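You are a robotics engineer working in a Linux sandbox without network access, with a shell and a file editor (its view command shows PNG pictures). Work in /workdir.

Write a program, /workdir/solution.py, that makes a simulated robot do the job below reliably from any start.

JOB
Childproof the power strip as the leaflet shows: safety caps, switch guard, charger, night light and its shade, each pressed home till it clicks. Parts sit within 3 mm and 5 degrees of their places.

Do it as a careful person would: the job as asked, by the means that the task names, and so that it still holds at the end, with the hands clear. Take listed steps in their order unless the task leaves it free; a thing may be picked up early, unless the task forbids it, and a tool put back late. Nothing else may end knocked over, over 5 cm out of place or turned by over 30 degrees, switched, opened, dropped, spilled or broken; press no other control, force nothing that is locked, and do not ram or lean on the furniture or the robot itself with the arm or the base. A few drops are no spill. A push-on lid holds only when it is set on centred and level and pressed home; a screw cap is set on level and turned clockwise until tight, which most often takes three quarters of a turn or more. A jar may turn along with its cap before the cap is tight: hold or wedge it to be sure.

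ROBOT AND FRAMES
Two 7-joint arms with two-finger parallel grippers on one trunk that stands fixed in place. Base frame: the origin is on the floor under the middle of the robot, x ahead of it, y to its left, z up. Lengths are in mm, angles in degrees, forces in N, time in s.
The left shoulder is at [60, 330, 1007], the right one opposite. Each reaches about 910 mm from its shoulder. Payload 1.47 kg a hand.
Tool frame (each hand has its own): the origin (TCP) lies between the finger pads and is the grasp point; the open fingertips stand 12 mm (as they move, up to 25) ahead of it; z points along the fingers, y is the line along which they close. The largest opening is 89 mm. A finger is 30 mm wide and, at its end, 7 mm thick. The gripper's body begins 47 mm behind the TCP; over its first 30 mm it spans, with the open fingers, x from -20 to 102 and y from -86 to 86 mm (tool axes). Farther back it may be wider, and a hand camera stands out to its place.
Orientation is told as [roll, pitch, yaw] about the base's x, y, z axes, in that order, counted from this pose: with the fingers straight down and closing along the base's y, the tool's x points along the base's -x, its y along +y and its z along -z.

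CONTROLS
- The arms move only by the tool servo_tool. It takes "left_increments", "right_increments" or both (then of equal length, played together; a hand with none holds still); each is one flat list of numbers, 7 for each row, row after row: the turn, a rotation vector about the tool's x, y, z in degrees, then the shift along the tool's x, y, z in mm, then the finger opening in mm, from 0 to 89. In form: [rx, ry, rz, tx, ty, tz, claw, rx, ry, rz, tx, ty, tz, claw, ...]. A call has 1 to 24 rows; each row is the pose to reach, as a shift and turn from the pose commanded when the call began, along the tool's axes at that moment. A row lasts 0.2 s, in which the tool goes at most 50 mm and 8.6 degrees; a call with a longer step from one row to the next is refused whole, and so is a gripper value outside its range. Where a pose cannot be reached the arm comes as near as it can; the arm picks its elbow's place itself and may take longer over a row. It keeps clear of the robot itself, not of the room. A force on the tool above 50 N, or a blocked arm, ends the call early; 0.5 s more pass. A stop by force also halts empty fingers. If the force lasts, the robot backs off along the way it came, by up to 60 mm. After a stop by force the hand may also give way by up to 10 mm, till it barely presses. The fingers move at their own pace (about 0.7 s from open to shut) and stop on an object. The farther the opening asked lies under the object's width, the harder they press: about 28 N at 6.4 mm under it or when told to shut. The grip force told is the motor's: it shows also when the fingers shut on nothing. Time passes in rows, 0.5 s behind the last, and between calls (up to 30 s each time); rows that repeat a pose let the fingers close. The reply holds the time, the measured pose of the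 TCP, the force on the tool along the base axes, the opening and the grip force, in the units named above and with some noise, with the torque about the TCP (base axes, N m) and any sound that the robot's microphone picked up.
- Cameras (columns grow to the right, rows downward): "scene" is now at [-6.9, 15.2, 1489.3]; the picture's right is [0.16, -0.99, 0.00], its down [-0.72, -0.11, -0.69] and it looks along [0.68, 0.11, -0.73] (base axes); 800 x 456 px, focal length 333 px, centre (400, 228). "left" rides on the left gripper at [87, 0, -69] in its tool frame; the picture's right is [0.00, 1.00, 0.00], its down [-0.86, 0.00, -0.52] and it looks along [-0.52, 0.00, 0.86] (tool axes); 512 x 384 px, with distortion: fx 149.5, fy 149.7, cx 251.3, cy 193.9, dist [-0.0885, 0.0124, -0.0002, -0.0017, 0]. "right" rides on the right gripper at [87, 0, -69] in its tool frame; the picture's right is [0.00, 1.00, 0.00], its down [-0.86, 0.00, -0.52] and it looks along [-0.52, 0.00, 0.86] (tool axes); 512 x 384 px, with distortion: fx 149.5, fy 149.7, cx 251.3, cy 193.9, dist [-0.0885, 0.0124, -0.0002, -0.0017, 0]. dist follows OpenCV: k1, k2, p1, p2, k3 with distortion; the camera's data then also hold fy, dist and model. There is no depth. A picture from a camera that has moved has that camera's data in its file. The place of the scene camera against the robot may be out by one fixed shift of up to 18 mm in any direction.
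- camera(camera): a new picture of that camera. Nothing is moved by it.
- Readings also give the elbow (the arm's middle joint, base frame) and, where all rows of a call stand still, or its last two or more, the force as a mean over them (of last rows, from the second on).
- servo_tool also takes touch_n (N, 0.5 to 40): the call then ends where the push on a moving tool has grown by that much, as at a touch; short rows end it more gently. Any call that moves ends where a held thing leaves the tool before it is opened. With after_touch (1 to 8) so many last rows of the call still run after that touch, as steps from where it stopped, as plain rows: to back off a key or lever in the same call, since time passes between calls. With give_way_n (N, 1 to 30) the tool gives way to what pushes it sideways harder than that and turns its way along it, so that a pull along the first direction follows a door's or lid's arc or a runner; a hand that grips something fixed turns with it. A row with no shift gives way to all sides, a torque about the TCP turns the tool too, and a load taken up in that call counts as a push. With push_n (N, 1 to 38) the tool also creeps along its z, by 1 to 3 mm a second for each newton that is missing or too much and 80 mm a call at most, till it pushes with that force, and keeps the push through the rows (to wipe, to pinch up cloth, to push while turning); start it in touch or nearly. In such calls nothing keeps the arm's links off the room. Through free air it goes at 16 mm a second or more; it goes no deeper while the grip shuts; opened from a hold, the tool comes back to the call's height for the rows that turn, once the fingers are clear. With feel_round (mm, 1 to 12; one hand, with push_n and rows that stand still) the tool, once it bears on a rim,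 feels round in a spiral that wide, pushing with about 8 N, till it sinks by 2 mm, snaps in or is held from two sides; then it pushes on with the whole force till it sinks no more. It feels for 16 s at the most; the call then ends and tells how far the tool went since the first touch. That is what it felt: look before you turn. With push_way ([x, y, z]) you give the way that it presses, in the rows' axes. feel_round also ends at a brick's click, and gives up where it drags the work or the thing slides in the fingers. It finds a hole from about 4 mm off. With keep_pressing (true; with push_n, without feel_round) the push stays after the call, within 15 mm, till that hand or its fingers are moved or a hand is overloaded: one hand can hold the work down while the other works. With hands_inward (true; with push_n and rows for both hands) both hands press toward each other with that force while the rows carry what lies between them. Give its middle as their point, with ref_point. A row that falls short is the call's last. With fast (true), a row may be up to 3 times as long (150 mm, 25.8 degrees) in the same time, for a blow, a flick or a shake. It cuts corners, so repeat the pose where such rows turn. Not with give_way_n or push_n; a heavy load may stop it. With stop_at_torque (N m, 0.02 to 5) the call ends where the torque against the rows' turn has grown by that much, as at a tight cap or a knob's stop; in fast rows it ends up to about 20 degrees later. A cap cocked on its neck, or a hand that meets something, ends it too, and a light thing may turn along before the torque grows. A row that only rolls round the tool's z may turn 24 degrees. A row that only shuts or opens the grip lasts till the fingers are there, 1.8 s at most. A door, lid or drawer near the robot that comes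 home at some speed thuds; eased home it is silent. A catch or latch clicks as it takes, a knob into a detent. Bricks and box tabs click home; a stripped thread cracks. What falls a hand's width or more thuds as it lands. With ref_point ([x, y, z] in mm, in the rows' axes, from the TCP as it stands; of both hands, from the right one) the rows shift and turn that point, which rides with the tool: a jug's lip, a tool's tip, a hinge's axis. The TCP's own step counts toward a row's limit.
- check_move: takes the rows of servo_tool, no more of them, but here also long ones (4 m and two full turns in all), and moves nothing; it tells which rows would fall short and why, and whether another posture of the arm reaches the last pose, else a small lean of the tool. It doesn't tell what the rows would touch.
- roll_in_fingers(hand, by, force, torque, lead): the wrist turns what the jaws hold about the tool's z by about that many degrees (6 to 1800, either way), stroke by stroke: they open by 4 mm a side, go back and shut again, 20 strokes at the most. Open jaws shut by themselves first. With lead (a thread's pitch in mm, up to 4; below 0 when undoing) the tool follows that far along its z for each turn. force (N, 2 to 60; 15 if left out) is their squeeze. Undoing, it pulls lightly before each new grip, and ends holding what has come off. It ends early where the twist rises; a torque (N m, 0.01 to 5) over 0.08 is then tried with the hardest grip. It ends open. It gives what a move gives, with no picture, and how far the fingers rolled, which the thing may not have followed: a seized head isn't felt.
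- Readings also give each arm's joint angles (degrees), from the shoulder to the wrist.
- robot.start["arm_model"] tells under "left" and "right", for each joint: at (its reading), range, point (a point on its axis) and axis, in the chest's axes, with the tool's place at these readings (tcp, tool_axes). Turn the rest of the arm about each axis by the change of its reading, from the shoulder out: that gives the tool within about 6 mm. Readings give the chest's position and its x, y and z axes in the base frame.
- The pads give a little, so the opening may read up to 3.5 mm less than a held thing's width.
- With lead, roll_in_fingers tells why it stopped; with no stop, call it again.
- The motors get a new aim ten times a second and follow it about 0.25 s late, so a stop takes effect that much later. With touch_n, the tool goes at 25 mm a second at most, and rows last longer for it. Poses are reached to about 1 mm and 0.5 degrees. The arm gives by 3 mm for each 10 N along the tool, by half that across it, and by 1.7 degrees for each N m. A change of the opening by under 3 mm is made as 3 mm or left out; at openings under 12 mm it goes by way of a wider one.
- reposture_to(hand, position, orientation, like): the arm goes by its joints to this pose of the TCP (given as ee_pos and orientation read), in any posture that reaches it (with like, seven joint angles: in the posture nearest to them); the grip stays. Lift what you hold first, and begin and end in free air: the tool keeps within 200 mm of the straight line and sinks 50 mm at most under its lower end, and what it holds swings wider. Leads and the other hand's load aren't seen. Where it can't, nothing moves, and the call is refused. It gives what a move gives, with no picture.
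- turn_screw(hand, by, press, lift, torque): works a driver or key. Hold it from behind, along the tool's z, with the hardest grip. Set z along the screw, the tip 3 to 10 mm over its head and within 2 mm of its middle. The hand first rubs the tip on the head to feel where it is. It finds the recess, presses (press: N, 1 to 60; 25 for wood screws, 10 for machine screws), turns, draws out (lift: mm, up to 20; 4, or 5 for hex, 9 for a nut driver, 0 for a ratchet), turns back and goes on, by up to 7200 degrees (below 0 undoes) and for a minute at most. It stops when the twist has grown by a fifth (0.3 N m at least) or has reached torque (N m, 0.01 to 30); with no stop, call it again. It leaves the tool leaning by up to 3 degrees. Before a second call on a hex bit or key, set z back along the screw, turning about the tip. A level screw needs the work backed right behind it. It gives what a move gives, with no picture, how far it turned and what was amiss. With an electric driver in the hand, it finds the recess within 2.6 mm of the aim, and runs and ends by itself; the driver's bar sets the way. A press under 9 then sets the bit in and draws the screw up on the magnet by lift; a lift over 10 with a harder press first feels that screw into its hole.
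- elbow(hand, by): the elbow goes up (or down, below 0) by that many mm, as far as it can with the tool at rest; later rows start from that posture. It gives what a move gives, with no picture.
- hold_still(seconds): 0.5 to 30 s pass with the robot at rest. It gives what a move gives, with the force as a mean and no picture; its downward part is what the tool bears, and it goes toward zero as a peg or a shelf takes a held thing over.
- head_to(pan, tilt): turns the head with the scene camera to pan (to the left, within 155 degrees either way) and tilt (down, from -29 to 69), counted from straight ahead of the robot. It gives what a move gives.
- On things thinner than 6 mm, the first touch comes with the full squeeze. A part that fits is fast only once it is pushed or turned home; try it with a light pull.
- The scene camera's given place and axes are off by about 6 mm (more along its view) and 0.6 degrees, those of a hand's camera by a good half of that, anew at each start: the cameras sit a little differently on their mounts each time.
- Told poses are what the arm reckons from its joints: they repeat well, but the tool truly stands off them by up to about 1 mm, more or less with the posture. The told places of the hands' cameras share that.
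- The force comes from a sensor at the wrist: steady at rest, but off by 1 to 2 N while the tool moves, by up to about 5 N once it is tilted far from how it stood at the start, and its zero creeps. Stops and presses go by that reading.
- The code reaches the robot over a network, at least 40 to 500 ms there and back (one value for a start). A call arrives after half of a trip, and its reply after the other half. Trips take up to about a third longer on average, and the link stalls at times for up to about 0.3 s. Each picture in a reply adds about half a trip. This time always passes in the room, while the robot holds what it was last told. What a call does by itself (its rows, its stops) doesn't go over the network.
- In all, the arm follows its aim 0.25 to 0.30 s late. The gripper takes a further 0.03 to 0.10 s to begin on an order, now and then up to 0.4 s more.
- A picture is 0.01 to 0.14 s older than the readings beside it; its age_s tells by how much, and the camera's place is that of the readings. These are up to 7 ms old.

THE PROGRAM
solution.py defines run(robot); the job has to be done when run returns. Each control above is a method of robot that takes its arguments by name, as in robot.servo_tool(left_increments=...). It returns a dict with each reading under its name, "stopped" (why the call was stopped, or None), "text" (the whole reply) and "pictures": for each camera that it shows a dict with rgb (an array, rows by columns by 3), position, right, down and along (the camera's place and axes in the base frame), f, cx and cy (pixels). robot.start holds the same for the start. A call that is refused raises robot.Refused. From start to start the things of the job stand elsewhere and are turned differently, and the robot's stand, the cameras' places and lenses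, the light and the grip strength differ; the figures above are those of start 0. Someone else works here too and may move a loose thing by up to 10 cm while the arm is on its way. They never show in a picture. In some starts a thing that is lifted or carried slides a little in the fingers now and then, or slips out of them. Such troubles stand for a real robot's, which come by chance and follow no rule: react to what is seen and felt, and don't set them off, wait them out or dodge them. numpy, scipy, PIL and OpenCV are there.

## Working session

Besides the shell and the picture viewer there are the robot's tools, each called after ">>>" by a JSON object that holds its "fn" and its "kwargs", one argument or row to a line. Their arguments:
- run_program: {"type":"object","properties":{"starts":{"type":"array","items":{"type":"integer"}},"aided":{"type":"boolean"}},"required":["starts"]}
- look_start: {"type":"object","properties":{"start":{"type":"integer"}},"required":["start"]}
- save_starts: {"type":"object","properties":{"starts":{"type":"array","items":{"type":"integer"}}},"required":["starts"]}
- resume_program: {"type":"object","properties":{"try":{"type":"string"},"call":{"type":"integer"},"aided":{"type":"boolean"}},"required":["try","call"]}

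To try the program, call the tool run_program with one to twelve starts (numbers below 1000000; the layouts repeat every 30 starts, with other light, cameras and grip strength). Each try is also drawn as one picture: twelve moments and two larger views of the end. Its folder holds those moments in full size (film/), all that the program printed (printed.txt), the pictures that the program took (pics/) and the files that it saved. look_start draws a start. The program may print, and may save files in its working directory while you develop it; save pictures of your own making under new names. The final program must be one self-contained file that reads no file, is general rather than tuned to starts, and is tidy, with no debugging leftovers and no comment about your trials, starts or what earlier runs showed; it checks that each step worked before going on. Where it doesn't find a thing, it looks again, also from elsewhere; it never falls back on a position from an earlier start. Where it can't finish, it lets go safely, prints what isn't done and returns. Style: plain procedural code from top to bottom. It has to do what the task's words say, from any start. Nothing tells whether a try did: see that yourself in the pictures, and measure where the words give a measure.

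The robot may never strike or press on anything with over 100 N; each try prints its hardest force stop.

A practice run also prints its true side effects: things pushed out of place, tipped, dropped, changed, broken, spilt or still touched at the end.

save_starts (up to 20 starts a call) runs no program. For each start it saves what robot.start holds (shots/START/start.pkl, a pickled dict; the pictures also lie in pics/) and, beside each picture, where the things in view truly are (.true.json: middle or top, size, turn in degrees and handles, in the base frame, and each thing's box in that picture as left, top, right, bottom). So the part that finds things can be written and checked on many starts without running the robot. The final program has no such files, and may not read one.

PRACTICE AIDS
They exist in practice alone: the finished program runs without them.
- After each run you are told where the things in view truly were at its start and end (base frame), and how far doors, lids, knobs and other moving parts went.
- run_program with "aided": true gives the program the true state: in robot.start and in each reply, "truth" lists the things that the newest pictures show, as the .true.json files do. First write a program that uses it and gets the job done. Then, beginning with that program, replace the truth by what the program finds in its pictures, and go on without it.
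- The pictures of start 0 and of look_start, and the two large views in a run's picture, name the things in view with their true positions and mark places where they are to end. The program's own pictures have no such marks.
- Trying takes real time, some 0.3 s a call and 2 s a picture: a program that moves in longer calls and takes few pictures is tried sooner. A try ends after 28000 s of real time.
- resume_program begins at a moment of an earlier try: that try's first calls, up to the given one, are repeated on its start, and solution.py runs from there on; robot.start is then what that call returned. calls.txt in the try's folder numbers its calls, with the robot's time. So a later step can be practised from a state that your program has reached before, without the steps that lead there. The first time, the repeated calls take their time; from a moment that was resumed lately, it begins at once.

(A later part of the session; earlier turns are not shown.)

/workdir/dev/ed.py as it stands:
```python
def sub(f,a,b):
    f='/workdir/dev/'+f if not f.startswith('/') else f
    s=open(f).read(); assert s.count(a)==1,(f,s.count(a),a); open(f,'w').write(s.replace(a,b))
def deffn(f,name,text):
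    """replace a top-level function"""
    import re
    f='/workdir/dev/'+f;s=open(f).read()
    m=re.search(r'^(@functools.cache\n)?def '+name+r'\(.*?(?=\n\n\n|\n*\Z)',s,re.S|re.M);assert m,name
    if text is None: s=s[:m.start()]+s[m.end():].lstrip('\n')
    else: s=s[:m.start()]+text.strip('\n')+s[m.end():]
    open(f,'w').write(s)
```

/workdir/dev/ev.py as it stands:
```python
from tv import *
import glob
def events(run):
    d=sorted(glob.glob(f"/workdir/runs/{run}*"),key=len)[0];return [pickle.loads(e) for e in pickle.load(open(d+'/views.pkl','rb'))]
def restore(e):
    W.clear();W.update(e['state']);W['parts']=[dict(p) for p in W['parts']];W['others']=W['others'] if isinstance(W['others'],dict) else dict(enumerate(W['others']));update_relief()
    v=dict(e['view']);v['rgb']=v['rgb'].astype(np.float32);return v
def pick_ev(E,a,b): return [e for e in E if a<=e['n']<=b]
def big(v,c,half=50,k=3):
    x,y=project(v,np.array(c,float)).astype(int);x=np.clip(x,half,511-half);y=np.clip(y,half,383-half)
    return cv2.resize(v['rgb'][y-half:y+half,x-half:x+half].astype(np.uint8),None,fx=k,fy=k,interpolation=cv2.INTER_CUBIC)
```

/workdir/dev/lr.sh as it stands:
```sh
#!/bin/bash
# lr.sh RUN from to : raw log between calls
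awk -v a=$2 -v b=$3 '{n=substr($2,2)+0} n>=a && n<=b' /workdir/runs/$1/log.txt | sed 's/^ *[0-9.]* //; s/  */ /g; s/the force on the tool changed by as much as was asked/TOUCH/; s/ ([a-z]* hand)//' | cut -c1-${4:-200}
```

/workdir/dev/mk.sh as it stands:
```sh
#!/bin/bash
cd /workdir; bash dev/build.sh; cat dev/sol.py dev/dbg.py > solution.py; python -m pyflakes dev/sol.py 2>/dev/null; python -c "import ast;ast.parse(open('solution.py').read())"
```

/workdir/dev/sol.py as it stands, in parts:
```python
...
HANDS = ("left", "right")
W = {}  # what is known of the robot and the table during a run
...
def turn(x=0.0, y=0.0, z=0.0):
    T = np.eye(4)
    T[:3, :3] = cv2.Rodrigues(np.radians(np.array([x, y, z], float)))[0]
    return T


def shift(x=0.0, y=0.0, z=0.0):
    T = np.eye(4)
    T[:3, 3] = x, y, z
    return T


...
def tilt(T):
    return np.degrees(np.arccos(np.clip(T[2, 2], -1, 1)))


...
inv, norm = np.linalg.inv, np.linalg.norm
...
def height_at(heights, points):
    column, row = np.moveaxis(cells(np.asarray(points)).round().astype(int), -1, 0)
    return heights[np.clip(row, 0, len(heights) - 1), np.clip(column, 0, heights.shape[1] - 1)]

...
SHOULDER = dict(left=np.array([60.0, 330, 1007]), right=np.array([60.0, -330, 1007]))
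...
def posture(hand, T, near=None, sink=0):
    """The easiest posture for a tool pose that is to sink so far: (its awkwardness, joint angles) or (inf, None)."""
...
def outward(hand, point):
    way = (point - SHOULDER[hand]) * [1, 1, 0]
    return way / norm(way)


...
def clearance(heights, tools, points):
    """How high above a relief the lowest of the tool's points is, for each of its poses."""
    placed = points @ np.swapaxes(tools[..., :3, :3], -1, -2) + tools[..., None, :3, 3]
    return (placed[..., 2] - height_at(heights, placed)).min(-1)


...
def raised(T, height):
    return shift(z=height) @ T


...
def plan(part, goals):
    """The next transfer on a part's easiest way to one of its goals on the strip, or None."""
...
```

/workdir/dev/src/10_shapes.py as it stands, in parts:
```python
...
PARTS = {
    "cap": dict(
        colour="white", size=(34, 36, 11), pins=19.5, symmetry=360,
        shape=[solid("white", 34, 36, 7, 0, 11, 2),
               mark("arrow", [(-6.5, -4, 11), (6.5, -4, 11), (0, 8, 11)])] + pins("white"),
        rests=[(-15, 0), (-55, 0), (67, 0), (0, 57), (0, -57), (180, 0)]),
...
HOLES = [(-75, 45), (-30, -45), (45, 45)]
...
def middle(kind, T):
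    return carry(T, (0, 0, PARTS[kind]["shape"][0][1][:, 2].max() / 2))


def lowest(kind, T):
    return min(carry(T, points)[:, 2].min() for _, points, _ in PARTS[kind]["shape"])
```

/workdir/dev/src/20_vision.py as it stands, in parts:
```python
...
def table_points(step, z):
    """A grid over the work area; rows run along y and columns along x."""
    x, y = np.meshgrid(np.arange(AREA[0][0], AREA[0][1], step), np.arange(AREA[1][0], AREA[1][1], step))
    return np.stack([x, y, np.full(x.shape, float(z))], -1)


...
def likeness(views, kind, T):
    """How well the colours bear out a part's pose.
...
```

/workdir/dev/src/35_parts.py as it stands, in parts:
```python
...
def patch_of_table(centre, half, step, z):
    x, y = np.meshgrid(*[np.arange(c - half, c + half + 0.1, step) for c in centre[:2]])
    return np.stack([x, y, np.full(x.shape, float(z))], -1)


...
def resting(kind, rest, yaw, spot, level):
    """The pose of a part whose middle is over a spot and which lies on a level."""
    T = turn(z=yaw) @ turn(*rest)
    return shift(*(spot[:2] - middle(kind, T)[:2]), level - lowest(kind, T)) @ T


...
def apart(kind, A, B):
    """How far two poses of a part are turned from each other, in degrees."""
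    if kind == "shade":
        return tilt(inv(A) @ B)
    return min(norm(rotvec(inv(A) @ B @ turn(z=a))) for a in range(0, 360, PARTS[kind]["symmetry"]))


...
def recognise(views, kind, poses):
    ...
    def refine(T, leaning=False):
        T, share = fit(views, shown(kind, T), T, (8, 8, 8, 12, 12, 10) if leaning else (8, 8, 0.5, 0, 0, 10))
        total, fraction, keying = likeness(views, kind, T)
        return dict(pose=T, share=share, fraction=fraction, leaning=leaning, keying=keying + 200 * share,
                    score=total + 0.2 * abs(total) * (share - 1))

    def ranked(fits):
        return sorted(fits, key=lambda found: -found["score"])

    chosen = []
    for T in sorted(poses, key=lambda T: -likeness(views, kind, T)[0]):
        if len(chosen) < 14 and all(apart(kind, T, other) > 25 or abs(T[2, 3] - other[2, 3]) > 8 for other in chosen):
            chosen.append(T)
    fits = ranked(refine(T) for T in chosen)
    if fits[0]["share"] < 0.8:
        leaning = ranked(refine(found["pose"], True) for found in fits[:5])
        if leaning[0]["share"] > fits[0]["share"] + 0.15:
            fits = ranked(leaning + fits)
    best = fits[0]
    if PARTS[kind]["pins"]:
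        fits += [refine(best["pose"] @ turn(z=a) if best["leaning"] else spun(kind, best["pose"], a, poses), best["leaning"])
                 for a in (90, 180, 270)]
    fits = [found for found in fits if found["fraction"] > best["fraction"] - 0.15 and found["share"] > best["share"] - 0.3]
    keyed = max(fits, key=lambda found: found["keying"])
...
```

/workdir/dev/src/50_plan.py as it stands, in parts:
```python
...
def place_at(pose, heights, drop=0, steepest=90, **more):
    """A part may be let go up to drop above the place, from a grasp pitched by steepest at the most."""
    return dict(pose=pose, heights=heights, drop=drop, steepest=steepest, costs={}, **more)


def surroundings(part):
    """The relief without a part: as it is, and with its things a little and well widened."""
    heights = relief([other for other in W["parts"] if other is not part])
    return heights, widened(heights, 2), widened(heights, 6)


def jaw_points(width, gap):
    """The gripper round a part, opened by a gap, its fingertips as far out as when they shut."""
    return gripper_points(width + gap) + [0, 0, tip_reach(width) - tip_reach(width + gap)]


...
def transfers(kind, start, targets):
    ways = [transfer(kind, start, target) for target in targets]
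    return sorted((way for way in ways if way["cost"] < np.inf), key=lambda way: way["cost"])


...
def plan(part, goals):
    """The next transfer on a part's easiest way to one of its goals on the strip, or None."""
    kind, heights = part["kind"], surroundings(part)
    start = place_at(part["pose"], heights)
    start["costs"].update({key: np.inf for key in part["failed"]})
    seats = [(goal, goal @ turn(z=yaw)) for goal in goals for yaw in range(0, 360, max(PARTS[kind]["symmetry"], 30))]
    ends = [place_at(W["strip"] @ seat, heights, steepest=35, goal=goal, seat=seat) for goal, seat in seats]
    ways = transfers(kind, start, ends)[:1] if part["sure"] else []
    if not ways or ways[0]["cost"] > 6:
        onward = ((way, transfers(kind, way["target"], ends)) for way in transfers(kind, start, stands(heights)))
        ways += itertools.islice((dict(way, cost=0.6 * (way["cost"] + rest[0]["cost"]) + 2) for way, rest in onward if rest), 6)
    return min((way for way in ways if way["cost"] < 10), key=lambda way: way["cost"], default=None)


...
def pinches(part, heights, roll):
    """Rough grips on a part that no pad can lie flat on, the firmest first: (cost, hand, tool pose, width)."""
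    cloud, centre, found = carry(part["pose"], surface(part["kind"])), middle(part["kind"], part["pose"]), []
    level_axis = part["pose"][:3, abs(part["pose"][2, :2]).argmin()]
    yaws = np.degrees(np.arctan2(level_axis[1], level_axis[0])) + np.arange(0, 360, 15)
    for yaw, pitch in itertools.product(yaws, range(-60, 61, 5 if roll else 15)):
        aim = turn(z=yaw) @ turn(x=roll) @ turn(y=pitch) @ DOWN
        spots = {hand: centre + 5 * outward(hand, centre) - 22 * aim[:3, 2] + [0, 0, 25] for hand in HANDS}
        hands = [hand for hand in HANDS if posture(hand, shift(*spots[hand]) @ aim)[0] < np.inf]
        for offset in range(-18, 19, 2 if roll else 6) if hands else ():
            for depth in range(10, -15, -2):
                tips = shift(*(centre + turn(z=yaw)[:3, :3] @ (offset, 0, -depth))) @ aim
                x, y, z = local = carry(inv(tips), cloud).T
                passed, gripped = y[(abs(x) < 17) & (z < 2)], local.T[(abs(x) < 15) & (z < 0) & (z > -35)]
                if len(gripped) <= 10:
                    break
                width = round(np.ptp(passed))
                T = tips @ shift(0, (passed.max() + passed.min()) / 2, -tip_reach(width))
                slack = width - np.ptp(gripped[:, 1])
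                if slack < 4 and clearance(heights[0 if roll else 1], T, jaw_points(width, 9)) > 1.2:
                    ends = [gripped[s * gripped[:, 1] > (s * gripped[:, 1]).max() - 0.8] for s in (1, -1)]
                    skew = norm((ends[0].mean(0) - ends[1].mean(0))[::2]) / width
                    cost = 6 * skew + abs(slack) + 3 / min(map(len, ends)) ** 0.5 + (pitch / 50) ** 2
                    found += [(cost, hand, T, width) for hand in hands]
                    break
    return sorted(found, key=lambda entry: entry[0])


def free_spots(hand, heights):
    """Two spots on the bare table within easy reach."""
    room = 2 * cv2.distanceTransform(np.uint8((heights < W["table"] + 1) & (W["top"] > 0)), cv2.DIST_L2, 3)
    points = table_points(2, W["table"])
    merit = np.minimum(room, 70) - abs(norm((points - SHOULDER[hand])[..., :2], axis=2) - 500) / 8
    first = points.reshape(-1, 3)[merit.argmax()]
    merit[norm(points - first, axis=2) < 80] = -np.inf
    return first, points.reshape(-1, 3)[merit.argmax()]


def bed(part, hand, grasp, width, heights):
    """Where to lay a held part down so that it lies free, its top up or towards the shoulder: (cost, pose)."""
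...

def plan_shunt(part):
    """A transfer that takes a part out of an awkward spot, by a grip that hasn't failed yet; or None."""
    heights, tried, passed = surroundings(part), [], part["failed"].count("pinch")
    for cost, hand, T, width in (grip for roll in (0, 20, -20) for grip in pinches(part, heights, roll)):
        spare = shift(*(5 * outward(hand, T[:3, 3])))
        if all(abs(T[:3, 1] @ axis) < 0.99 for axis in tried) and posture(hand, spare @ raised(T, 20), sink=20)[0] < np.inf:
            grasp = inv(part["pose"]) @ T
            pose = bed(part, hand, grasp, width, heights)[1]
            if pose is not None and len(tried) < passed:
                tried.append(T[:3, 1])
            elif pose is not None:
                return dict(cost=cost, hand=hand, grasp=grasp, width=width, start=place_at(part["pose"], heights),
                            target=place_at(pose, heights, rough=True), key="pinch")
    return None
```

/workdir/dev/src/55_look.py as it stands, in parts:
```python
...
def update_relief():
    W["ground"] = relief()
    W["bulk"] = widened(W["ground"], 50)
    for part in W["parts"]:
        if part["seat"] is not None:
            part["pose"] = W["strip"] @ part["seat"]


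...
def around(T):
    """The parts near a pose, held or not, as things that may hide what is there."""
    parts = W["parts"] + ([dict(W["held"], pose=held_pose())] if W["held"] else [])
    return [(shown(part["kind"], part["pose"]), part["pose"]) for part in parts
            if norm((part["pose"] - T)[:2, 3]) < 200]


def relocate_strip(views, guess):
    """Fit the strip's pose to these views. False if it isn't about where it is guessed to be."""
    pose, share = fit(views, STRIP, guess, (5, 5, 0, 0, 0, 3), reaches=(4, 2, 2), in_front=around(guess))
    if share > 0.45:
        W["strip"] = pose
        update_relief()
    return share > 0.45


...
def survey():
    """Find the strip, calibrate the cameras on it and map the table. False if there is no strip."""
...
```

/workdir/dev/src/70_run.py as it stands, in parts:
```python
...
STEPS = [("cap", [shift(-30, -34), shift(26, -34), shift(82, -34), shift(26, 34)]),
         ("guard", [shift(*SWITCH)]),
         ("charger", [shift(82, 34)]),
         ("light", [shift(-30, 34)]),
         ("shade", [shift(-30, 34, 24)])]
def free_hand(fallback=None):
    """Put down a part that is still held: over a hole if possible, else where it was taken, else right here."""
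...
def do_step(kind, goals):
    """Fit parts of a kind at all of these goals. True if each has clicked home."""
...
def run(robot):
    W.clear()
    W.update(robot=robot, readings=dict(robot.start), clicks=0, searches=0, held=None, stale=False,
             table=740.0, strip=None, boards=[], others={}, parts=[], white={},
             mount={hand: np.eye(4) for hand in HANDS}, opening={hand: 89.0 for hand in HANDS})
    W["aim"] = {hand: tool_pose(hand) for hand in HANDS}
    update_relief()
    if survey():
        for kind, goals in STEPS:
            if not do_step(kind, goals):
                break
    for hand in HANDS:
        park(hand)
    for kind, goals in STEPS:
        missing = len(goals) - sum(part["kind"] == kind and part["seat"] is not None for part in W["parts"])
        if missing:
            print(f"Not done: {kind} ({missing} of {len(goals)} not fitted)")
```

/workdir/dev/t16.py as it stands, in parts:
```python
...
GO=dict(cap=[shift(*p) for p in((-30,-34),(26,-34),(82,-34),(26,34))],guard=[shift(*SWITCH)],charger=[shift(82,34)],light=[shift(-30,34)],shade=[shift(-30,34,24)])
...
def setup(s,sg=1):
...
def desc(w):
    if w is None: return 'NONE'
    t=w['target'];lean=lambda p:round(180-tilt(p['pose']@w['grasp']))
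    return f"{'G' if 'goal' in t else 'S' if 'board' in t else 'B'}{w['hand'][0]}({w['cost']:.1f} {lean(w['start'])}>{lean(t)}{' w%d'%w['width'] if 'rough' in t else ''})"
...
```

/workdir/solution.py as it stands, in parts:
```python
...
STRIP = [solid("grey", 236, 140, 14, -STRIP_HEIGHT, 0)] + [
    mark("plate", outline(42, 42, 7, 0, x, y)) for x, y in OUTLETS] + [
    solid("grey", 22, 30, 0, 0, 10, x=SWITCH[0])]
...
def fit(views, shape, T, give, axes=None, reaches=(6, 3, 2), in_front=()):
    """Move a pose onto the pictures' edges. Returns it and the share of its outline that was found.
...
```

```bash
cd /workdir/dev && python - <<'P'
from ed import *
sub('src/35_parts.py','''    chosen = []
    for T in sorted(poses, key=lambda T: -likeness(views, kind, T)[0]):
        if len(chosen) < 14 and all(apart(kind, T, other) > 25 or abs(T[2, 3] - other[2, 3]) > 8 for other in chosen):
            chosen.append(T)
    fits = ranked(refine(T) for T in chosen)
''','''    chosen, fits = [], []
    for T in sorted(poses, key=lambda T: -likeness(views, kind, T)[0]):
        if all(apart(kind, T, other) > 25 or abs(T[2, 3] - other[2, 3]) > 8 for other in chosen):
            chosen.append(T)
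            fits = ranked(fits + [refine(T)])
            if len(fits) >= (14 if fits[0]["share"] > 0.7 else 30):
                break
''')
deffn('src/50_plan.py','stands','''def free_holes(heights):
    """The boards' holes that nothing lies over: (the board's number, the hole's pose)."""
    holes = [(index, board @ shift(x, y)) for index, board in enumerate(W["boards"]) for x, y in HOLES]
    return [(index, T) for index, T in holes if height_at(heights, patch_of_table(T[:3, 3], 24, 4, 0)).max() < T[2, 3] + 1]


def stands(heights):
    """Places for an upright part over the free holes."""
    return [place_at(T @ turn(z=yaw), heights, drop=5, board=index)
            for index, T in free_holes(heights[0]) for yaw in range(0, 360, 30)]''')
sub('src/50_plan.py','''    ways = transfers(kind, start, ends)[:1] if part["sure"] else []
''','''    direct = part["sure"] and (kind != "shade" or tilt(part["pose"]) < 15)
    ways = transfers(kind, start, ends)[:1] if direct else []
''')
sub('src/50_plan.py','''        for offset in range(-18, 19, 2 if roll else 6) if hands else ():
''','''        grips = []
        for offset in range(-18, 19, 2 if roll else 6) if hands else ():
''')
sub('src/50_plan.py','''                    found += [(cost, hand, T, width) for hand in hands]
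                    break
''','''                    grips.append((cost, T, width))
                    break
        for cost, T, width in sorted(grips, key=lambda entry: entry[0])[:2]:
            found += [(cost, hand, T, width) for hand in hands]
''')
deffn('src/50_plan.py','free_spots','''def free_spots(kind, hand, heights):
    """Two spots within easy reach to lay a part on: the bare table, or holes for the shade, which would roll."""
    holes = [T[:3, 3] - [0, 0, 3] for _, T in free_holes(heights) if kind == "shade"]
    if holes:
        return sorted(holes, key=lambda spot: abs(norm((spot - SHOULDER[hand])[:2]) - 500))[:2]
    room = 2 * cv2.distanceTransform(np.uint8((heights < W["table"] + 1) & (W["top"] > 0)), cv2.DIST_L2, 3)
    points = table_points(2, W["table"])
    merit = np.minimum(room, 70) - abs(norm((points - SHOULDER[hand])[..., :2], axis=2) - 500) / 8
    first = points.reshape(-1, 3)[merit.argmax()]
    merit[norm(points - first, axis=2) < 80] = -np.inf
    return first, points.reshape(-1, 3)[merit.argmax()]''')
deffn('src/50_plan.py','bed','''def bed(part, hand, grasp, width, spots, heights):
    """How to lay a held part down, on its side if it is upside down, its top towards the shoulder: (cost, pose)."""
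    kind, best, inverted = part["kind"], (np.inf, None), tilt(part["pose"]) > 110
    for roll in range(-90, 91, 15) if inverted else (0,):
        rolled = turn(*(roll * (part["pose"] @ grasp)[:3, 1])) @ part["pose"]
        lean = 180 - tilt(rolled @ grasp)
        awkward = inverted * abs(tilt(rolled) - 90) / 8 + (lean / 45) ** 2
        for spot, yaw in itertools.product(spots, range(0, 360, 30)) if lean < 65 else ():
            T = turn(z=yaw) @ rolled
            cost = awkward + 3 * T[:3, 2] @ outward(hand, spot)
            if cost < best[0]:
                T = shift(*(spot - middle(kind, T))[:2], spot[2] - lowest(kind, T)) @ T
                lack = max(1.5 - clearance(heights, T @ grasp, jaw_points(width, 12)), 0)
                cost += lack / 3 + 0.15 * posture(hand, raised(T @ grasp, 25), sink=25)[0] if lack < 8 else np.inf
                best = min(best, (cost, raised(T, lack)), key=lambda entry: entry[0])
    return best''')
deffn('src/50_plan.py','plan_shunt','''def plan_shunt(part):
    """A transfer that takes a part out of an awkward spot or pose, by a grip that hasn't failed yet; or None."""
    heights, failed, ways = surroundings(part), [key for key in part["failed"] if len(key) == 3], []
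    spots = {hand: free_spots(part["kind"], hand, heights[0]) for hand in HANDS}
    for roll in (0, 20, -20):
        for cost, hand, T, width in pinches(part, heights, roll):
            if ways and (cost > ways[0]["firmness"] + 1.2 or len(ways) == 60):
                break
            over = shift(*(5 * outward(hand, T[:3, 3]))) @ raised(T, 20)
            if all(abs(T[:3, 1] @ axis) < 0.99 for axis in failed) and posture(hand, over, sink=20)[0] < np.inf:
                grasp = inv(part["pose"]) @ T
                awkward, pose = bed(part, hand, grasp, width, spots[hand], heights[2])
                if pose is not None:
                    ways.append(dict(cost=2 * cost + awkward, firmness=cost, hand=hand, grasp=grasp, width=width,
                                     start=place_at(part["pose"], heights), target=place_at(pose, heights, rough=True),
                                     key=tuple(T[:3, 1])))
        if ways:
            return min(ways, key=lambda way: way["cost"])
    return None''')
P
bash mk.sh; cat t16.py; time python reg.py
```

```text
from tv import *
from truth import load as tl
GO=dict(cap=[shift(*p) for p in((-30,-34),(26,-34),(82,-34),(26,34))],guard=[shift(*SWITCH)],charger=[shift(82,34)],light=[shift(-30,34)],shade=[shift(-30,34,24)])
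def truepose(k,t,sg=1):
    tl_=t['tilt'];rest={0:(0,0),57:(0,57*sg),55:(-55,0),67:(67,0),46:(-46,0),48:(0,48*sg),135:(135*sg,0)}.get(tl_,(-tl_,0) if tl_<20 else (tl_*sg,0))
    T=turn(z=t['yaw'])@turn(*rest);return shift(*(t['centre']-carry(T,(0,0,CZ[k]))))@T
def setup(s,sg=1):
    T=tl(s);W.clear();W.update(table=740.,parts=[],boards=[],others={})
    for t in T:
        P=shift(*t['centre'][:2])@turn(z=t['yaw']);n=t['name'];k=n.split()[-1]
        if k=='strip':W['strip']=raised(P,786)
        elif k=='board':W['boards'].append(raised(P,766)@turn(z=90))
        elif k=='bin':W['others']['bin']=(BIN_ROOM,raised(P,815)@turn(z=90))
        elif k in PARTS:W['parts'].append(dict(kind=k,pose=truepose(k,t,sg),sure=True,failed=[],seat=None))
    W['others']['leaflet']=(LEAFLET,shift(935,W['strip'][1,3],740))
    W['ground']=relief();W['bulk']=widened(W['ground'],50);p=table_points(2,0);W['top']=np.uint8((p[...,0]>420)&(abs(p[...,1]-W['strip'][1,3])<600))
def desc(w):
    if w is None: return 'NONE'
    t=w['target'];lean=lambda p:round(180-tilt(p['pose']@w['grasp']))
    return f"{'G' if 'goal' in t else 'S' if 'board' in t else 'B'}{w['hand'][0]}({w['cost']:.1f} {lean(w['start'])}>{lean(t)}{' w%d'%w['width'] if 'rough' in t else ''})"
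if __name__=='__main__':
  for s in (range(30) if len(sys.argv)<2 else map(int,sys.argv[1:])):
    setup(s,1 if s%2 else -1);o=f"{s} b{len(W['boards'])}";t0=time.time()
    for k in GO:
        goals=list(GO[k])
        for p in [p for p in W['parts'] if p['kind']==k]:
            o+=f" |{k[:2]}{round(tilt(p['pose']))}"
            for it in range(4):
                w=plan(p,goals) or plan_shunt(p);o+=' '+desc(w)
                if w is None: break
                p['pose']=w['target']['pose']
                if 'goal' in w['target']: goals=[g for g in goals if g is not w['target']['goal']];break
    print(o,round(time.time()-t0),'s',flush=True)
BAD 018_start0:208-211 charger n2 [-0.1  0.6 -1.1] tilt 90/90 dy 179 q 0.81 lead 109
BAD 018_start1:56-59 cap n2 [ 2.7  0.9 -0.8] tilt 16/15 dy -0 q 0.69 lead 294
BAD 018_start1:229-237 charger n4 [ 2.  -0.5 -1.6] tilt 0/0 dy -1 q 0.57 lead 999
BAD 018_start1:273-284 light n4 [ 1.7  1.8 -0.5] tilt 48/48 dy 0 q 0.63 lead 95
BAD 018_start3:268-270 light n2 [2.1 0.5 1. ] tilt 46/46 dy -3 q 0.49 lead 320
    018_start7:97-102 cap n3 [0.2 0.2 0.4] tilt 57/57 dy -0 q 0.75 lead 73
BAD 018_start7:153-153 charger n1 [6.5 2.1 4.8] tilt 90/175 dy -131 q 0.63 lead 0
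    018_start9:76-84 cap n4 [-0.3  0.9  1. ] tilt 57/57 dy -0 q 0.45 lead 338
BAD 019_start32:514-520 shade n3 [-0.1 -0.4  0.9] tilt 64/60 dy -0 q 0.87 lead 999
BAD 019_start36:55-55 cap n1 [ 4.6 -0.  -9.1] tilt 55/50 dy 1 q 0.76 lead 47
    020_start40:443-446 light n2 [ 0.2  0.4 -0.1] tilt 48/48 dy -0 q 0.77 lead 76
    020_start44:190-192 guard n2 [-0.6  1.1  0. ] tilt 90/90 dy 0 q 0.78 lead 13
BAD 020_start44:258-276 charger n4 [-21.7   8.9   3.3] tilt 90/180 dy -39 q 0.12 lead 35
BAD 020_start44:351-370 charger n4 [-8.9 -0.6  6.9] tilt 90/180 dy -177 q 0.27 lead 160
BAD 020_start44:462-467 light n3 [-0.8  1.8 -5.7] tilt 87/90 dy 174 q 0.33 lead 90
    020_start44:537-540 shade n2 [-0.1  0.1  0.8] tilt 24/25 dy 0 q 0.82 lead 29
BAD 020_start44:642-646 shade n2 [ 1.   1.9 -0.8] tilt 134/143 dy 0 q 0.80 lead 999
BAD 020_start44:684-687 shade n2 [0.6 3.  0.2] tilt 134/135 dy -0 q 0.66 lead 268
BAD 020_start44:724-727 shade n2 [ 0.4  2.1 -1.1] tilt 180/180 dy 0 q 0.84 lead 593
BAD 020_start44:784-788 shade n2 [-1.1  1.9  0.8] tilt 134/134 dy 0 q 0.76 lead 383
    020_start47:248-260 charger n4 [ 0.2  0.3 -0.4] tilt 180/179 dy -1 q 0.67 lead 36
BAD 020_start47:455-468 shade n4 [ -0.7 -10.4   0.9] tilt 64/60 dy 0 q 0.36 lead 193
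BAD 020_start47:564-570 shade n3 [-3.   3.5  4.3] tilt 73/25 dy -0 q 0.54 lead 1
cap 91 bad 2 q 0.82 err 1.21
guard 23 bad 0 q 0.91 err 1.02
charger 22 bad 5 q 0.68 err 2.86
light 21 bad 3 q 0.70 err 1.26
shade 36 bad 7 q 0.83 err 1.91
real	1m12.241s
user	2m16.773s
sys	0m1.522s
```

```bash
cd /workdir/dev && python - <<'P'
from ed import *
sub('src/35_parts.py','for found in fits[:5])','for found in fits[:len(fits) // 3 + 1])')
P
bash mk.sh; time python reg.py shade charger; cat > t36.py <<'P'
from t16 import *
# righting of upside-down parts
for s in map(int,sys.argv[1:]):
  for k,rests in dict(guard=[(180,0)],shade=[(180,0),(135,0)],charger=[(180,0)],cap=[(180,0)],light=[(135,0)]).items():
    for rest in rests:
        setup(s);p=[p for p in W['parts'] if p['kind']==k][0];c=p['pose'][:3,3];t0=time.time()
        p['pose']=resting(k,rest,37*s,c,height_at(W['ground'],c));o=f'{s} {k}{rest[0]}'
        for it in range(5):
            w=plan(p,GO[k]) or plan_shunt(p);o+=' '+desc(w)
            if w is None: break
            p['pose']=w['target']['pose'];o+='t%d'%round(tilt(p['pose']))
            if 'goal' in w['target']: break
            if 'rough' in w['target'] and k!='shade':
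                c=middle(k,p['pose']);P=min((resting(k,r,y,c,740) for r in PARTS[k]['rests'] for y in range(0,360,15)),key=lambda P:apart(k,P,p['pose']));p['pose']=P;o+='>%d'%round(tilt(P))
        print(o,round(time.time()-t0),'s',flush=True)
P
python t36.py 2 6 14
```

```text
BAD 018_start0:208-211 charger n2 [-0.1  0.6 -1.1] tilt 90/90 dy 179 q 0.81 lead 109
BAD 018_start1:229-237 charger n4 [ 2.  -0.5 -1.6] tilt 0/0 dy -1 q 0.57 lead 999
    018_start3:220-222 charger n2 [-0.7 -0.8 -1.3] tilt 77/77 dy 11 q 0.63 lead 55
BAD 018_start7:153-153 charger n1 [6.5 2.1 4.8] tilt 90/175 dy -131 q 0.63 lead 0
BAD 019_start32:514-520 shade n3 [-0.1 -0.4  0.9] tilt 64/60 dy -0 q 0.87 lead 999
BAD 020_start44:258-276 charger n4 [-21.7   8.9   3.3] tilt 90/180 dy -39 q 0.12 lead 35
BAD 020_start44:351-370 charger n4 [-8.9 -0.6  6.9] tilt 90/180 dy -177 q 0.27 lead 160
    020_start44:537-540 shade n2 [-0.1  0.1  0.8] tilt 24/25 dy 0 q 0.82 lead 29
BAD 020_start44:642-646 shade n2 [ 1.   1.9 -0.8] tilt 134/143 dy 0 q 0.80 lead 999
BAD 020_start44:684-687 shade n2 [0.6 3.  0.2] tilt 134/135 dy -0 q 0.66 lead 268
BAD 020_start44:724-727 shade n2 [ 0.4  2.1 -1.1] tilt 180/180 dy 0 q 0.84 lead 593
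BAD 020_start44:784-788 shade n2 [-1.1  1.9  0.8] tilt 134/134 dy 0 q 0.76 lead 374
    020_start47:248-260 charger n4 [ 0.3  0.2 -0.4] tilt 180/179 dy -0 q 0.67 lead 40
BAD 020_start47:455-468 shade n4 [ -0.7 -10.4   0.9] tilt 64/60 dy 0 q 0.36 lead 193
charger 22 bad 5 q 0.68 err 2.86
shade 36 bad 6 q 0.84 err 1.77
2 guard180 Br(2.3 45>30 w38)t105>90 Gr(6.2 60>30)t0 4 s
2 shade180 Bl(3.1 15>60 w42)t105 Sl(7.6 60>45)t0 Gl(2.1 0>0)t0 9 s
2 shade135 Bl(0.6 15>30 w42)t90 Sl(6.4 60>30)t0 Gl(2.1 0>0)t0 8 s
2 charger180 Bl(1.7 30>60 w38)t90>90 Gl(5.3 60>30)t0 3 s
2 cap180 Bl(2.4 30>60 w36)t90>57 Gl(3.6 57>0)t0 4 s
2 light135 Bl(-1.3 15>30 w42)t90>90 Sl(5.1 60>30)t0 Gl(1.4 0>0)t0 4 s
6 guard180 Br(2.0 30>45 w30)t105>90 Sr(6.1 45>45)t0 Gl(1.5 0>0)t0 4 s
6 shade180 Bl(4.5 15>60 w42)t105 Sl(9.3 62>45)t0 Gl(1.7 0>0)t0 8 s
6 shade135 Bl(0.5 30>15 w42)t90 Sl(6.2 60>30)t0 Gl(1.7 0>0)t0 7 s
6 charger180 Br(1.8 30>60 w38)t90>90 Gr(5.5 60>30)t0 2 s
6 cap180 Bl(2.4 30>60 w34)t90>55 Gl(3.3 55>0)t0 4 s
6 light135 Bl(-1.3 15>30 w42)t90>90 Sl(5.2 60>30)t0 Gl(1.4 0>0)t0 4 s
14 guard180 Br(1.2 45>45 w30)t90>90 Gr(6.0 60>30)t0 3 s
14 shade180 Bl(3.7 15>60 w42)t105 Sl(8.3 60>45)t0 Gl(2.9 15>15)t0 10 s
14 shade135 Bl(0.5 30>15 w42)t90 Sl(6.9 60>30)t0 Gl(2.9 15>15)t0 10 s
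14 charger180 Br(1.6 30>60 w38)t90>90 Gr(5.4 60>30)t0 2 s
14 cap180 Bl(3.0 15>60 w36)t105>57 Gl(3.4 57>0)t0 4 s
14 light135 Bl(-1.3 15>30 w42)t90>90 Sl(5.6 60>30)t0 Gl(2.0 15>15)t0 4 s
real	0m20.990s
user	0m39.181s
sys	0m1.037s
```

```bash
cd /workdir/dev && grep -n -B6 -A6 'FAILED' ../runs/020_start47/log.txt | sed 's/^[0-9]*[-:] *[0-9.]* //; s/  */ /g' | cut -c1-190; grep -c 'no way' ../runs/0{18,19,20}*/log.txt; grep -h 'swing no way' ../runs/0{18,19,20}*/log.txt | head -20
```

```text
c193 >has_moved False like 0.98 share 0.94
c195 . servo r {'touch_n': 4} [707.1, -241.4, 793.9] [0.0, 0.0, -177.5] F [-0.1 0.1 -0.1] w 46.4 
c195 >lower -0.1
c198 >pick True guard@[ 707.3 -240.9 776.1] y92 t0 ERR[0.3 1.1 1.1] dy-1 dt0 w 30.1
c198 >swing no way right [687.5 49.9 868. ]
c199 >swing no way right [687.5 49.9 868. ]
c199 >travel FAILED right [687.5 49.9 813. ] at [ 329.5 -519.9 1000.2]
c199 install [-85. 0. 0.]
c201 >take_view held guard@[540.2 78.7 830.6] y175 t0 ERR[ 0.2 -0.3 1.6] dy-0 dt0
c201 >relocate_strip True 1.00 strip [623.7 70.1 786.4] y-6.1 true [623.0, 70.0] -6.0
c203 . servo r {'touch_n': 4} [539.2, 79.2, 815.8] [0.1, 0.0, -96.1] F [-0.1 0. -0.2] w 30.1 14 (right hand): the force on the tool changed by as much as was asked 
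c203 >lower 3.3
c204 . servo r {} [539.2, 79.3, 815.7] [0.1, 0.0, -96.1] F [-1.7 -1.9 4.5] w 30.1 
../runs/018_start0/log.txt:1
../runs/018_start1/log.txt:1
../runs/018_start11/log.txt:0
../runs/018_start3/log.txt:1
../runs/018_start7/log.txt:0
../runs/018_start9/log.txt:1
../runs/019_start32/log.txt:5
../runs/019_start36/log.txt:1
../runs/019_start44/log.txt:0
../runs/020_start36/log.txt:1
../runs/020_start40/log.txt:4
../runs/020_start44/log.txt:6
../runs/020_start47/log.txt:6
 448.6 c267  >swing no way left [561.5 536.9 823.6]
 697.3 c445 >swing no way right [663.6  42.8 867.2]
 699.8 c446 >swing no way right [663.6  42.8 867.2]
 391.7 c226  >swing no way left [527.9 294.2 854.5]
 381.8 c198 >swing no way right [687.5  49.9 868. ]
 384.6 c199 >swing no way right [687.5  49.9 868. ]
```

```bash
cd /workdir/dev && for r in 020_start47 020_start44 020_start40 019_start32; do echo $r; grep -B3 -A2 'FAILED' ../runs/$r/log.txt | sed 's/^ *[0-9.]* //; s/  */ /g' | cut -c1-150 | head -12; done; bash lr.sh 020_start47 183 192 150; bash lr.sh 020_start47 199 225 150
```

```text
020_start47
c198 >pick True guard@[ 707.3 -240.9 776.1] y92 t0 ERR[0.3 1.1 1.1] dy-1 dt0 w 30.1
c198 >swing no way right [687.5 49.9 868. ]
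c199 >swing no way right [687.5 49.9 868. ]
c199 >travel FAILED right [687.5 49.9 813. ] at [ 329.5 -519.9 1000.2]
c199 install [-85. 0. 0.]
c201 >take_view held guard@[540.2 78.7 830.6] y175 t0 ERR[ 0.2 -0.3 1.6] dy-0 dt0
020_start44
020_start40
019_start32
c445 >pick True charger@[ 673.5 -150.4 777. ] y-88 t0 ERR[ 0.5 -0.4 0. ] dy0 dt0 w 40.0
c445 >swing no way right [663.6 42.8 867.2]
c446 >swing no way right [663.6 42.8 867.2]
c446 >travel FAILED right [663.6 42.8 812.2] at [ 329.5 -519.6 999.9]
c446 install [82. 34. 0.]
c448 >take_view held charger@[537.9 -17.8 842.2] y178 t0 ERR[-0.1 0.2 0.2] dy-0 dt0
c183 >press_on_top -0.0
c183 >install True
c183 inspect guard
c186 >recognise n1 q0.99 lead 194 guard@[ 707.3 -240.6 775.6] y92 t0 ERR[0.3 1.4 0.6] dy-1 dt0
c189 >recognise n2 q0.94 lead 228 guard@[ 707.3 -240.8 776.1] y92 t0 ERR[0.3 1.2 1.1] dy-1 dt0
c189 >inspect True guard@[ 707.3 -240.8 776.1] y92 t0 ERR[0.3 1.2 1.1] dy-1 dt0 q0.94 sure True views 2
c189 >plan GOAL right cost 1.6 lean 0>0 w30 to [539.3 79.6 786.4]
c189 pick 
c199 >swing no way right [687.5 49.9 868. ]
c199 >travel FAILED right [687.5 49.9 813. ] at [ 329.5 -519.9 1000.2]
c199 install [-85. 0. 0.]
c201 >take_view held guard@[540.2 78.7 830.6] y175 t0 ERR[ 0.2 -0.3 1.6] dy-0 dt0
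c201 >relocate_strip True 1.00 strip [623.7 70.1 786.4] y-6.1 true [623.0, 70.0] -6.0
c203 . servo r {'touch_n': 4} [539.2, 79.2, 815.8] [0.1, 0.0, -96.1] F [-0.1 0. -0.2] w 30.1 14: TOUCH 
c203 >lower 3.3
c204 . servo r {} [539.2, 79.3, 815.7] [0.1, 0.0, -96.1] F [-1.7 -1.9 4.5] w 30.1 
c205 . servo r {} [539.1, 79.3, 815.7] [0.3, 0.2, -96.1] F [-1.6 -2. 8.2] w 30.1 
c206 . servo r {} [539.0, 79.2, 815.6] [0.4, 0.3, -96.1] F [-0.9 -1.2 11.6] w 30.1 
c207 . servo r {} [539.0, 79.2, 815.6] [0.5, 0.5, -96.1] F [-1.9 -1.2 15.7] w 30.1 
c208 . servo r {} [538.9, 79.0, 815.6] [0.6, 0.6, -96.1] F [-0.2 0.1 16. ] w 30.1 
c209 . servo r {} [538.9, 79.0, 815.5] [0.7, 0.7, -96.1] F [-1.5 -1.1 19. ] w 30.1 
c212 press_on_top 
c215 . servo r {'touch_n': 4} [538.3, 78.8, 829.8] [0.6, 0.5, -96.1] F [-0.1 -0.1 0.7] w 0.0 15: TOUCH 
c215 >lower 2.8
c216 . servo r {} [538.4, 78.9, 829.7] [0.6, 0.5, -96.1] F [-1.1 -1.2 4.3] w 0.0 
c217 . servo r {} [538.4, 78.8, 829.6] [0.8, 0.6, -96.1] F [-1.1 -1.4 8.1] w 0.0 
c218 . servo r {} [538.3, 78.7, 829.5] [1.0, 0.8, -96.1] F [-1.1 -1.4 11.8] w 0.0 
c219 . servo r {} [538.3, 78.7, 829.5] [1.0, 0.8, -96.1] F [-2.7 -2.9 16.2] w 0.0 
c220 . servo r {} [538.1, 78.5, 829.4] [1.3, 1.0, -96.1] F [-0.8 -1.8 18.5] w 0.0 
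c221 . servo r {} [538.1, 78.4, 829.3] [1.4, 1.2, -96.1] F [-2. -2.2 22.8] w 0.0 
c222 . servo r {} [538.3, 78.3, 829.3] [1.6, 1.4, -96.1] F [-2.3 -2.2 26.3] w 0.0 
c223 . servo r {} [537.8, 78.1, 828.6] [1.8, 1.2, -96.2] F [-1.3 -1.8 28. ] w 0.0 snap 
c225 >press_on_top -0.4
c225 >install True
c225 inspect charger
```

```bash
cd /workdir/dev && python - <<'P'
from ed import *
sub('src/55_look.py','''    pose, share = fit(views, STRIP, guess, (5, 5, 0, 0, 0, 3), reaches=(4, 2, 2), in_front=around(guess))
    if share > 0.45:
        W["strip"] = pose
        update_relief()
    return share > 0.45''','''    if not views:
        return False
    pose, share = fit(views, STRIP, guess, (5, 5, 0, 0, 0, 3), reaches=(4, 2, 2), in_front=around(guess))
    if share > 0.45:
        W["strip"] = pose
        update_relief()
    return share > 0.45''')
sub('src/70_run.py','''    if survey():
        for kind, goals in STEPS:
            if not do_step(kind, goals):
                break
''','''    try:
        if survey():
            for kind, goals in STEPS:
                if not do_step(kind, goals):
                    break
    except robot.Refused as refusal:
        print("A move was refused:", refusal)
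        free_hand()
''')
P
bash mk.sh; tail -3 ../solution.py
```

```text
    except Exception: L(traceback.format_exc());raise
    finally:
        pickle.dump(D['events'],open('views.pkl','wb'));print('calls',D['n'],'pics',D['pics'],'cpu',round(time.process_time()-t0),'fitted',sum(p['seat'] is not None for p in W['parts']))
```

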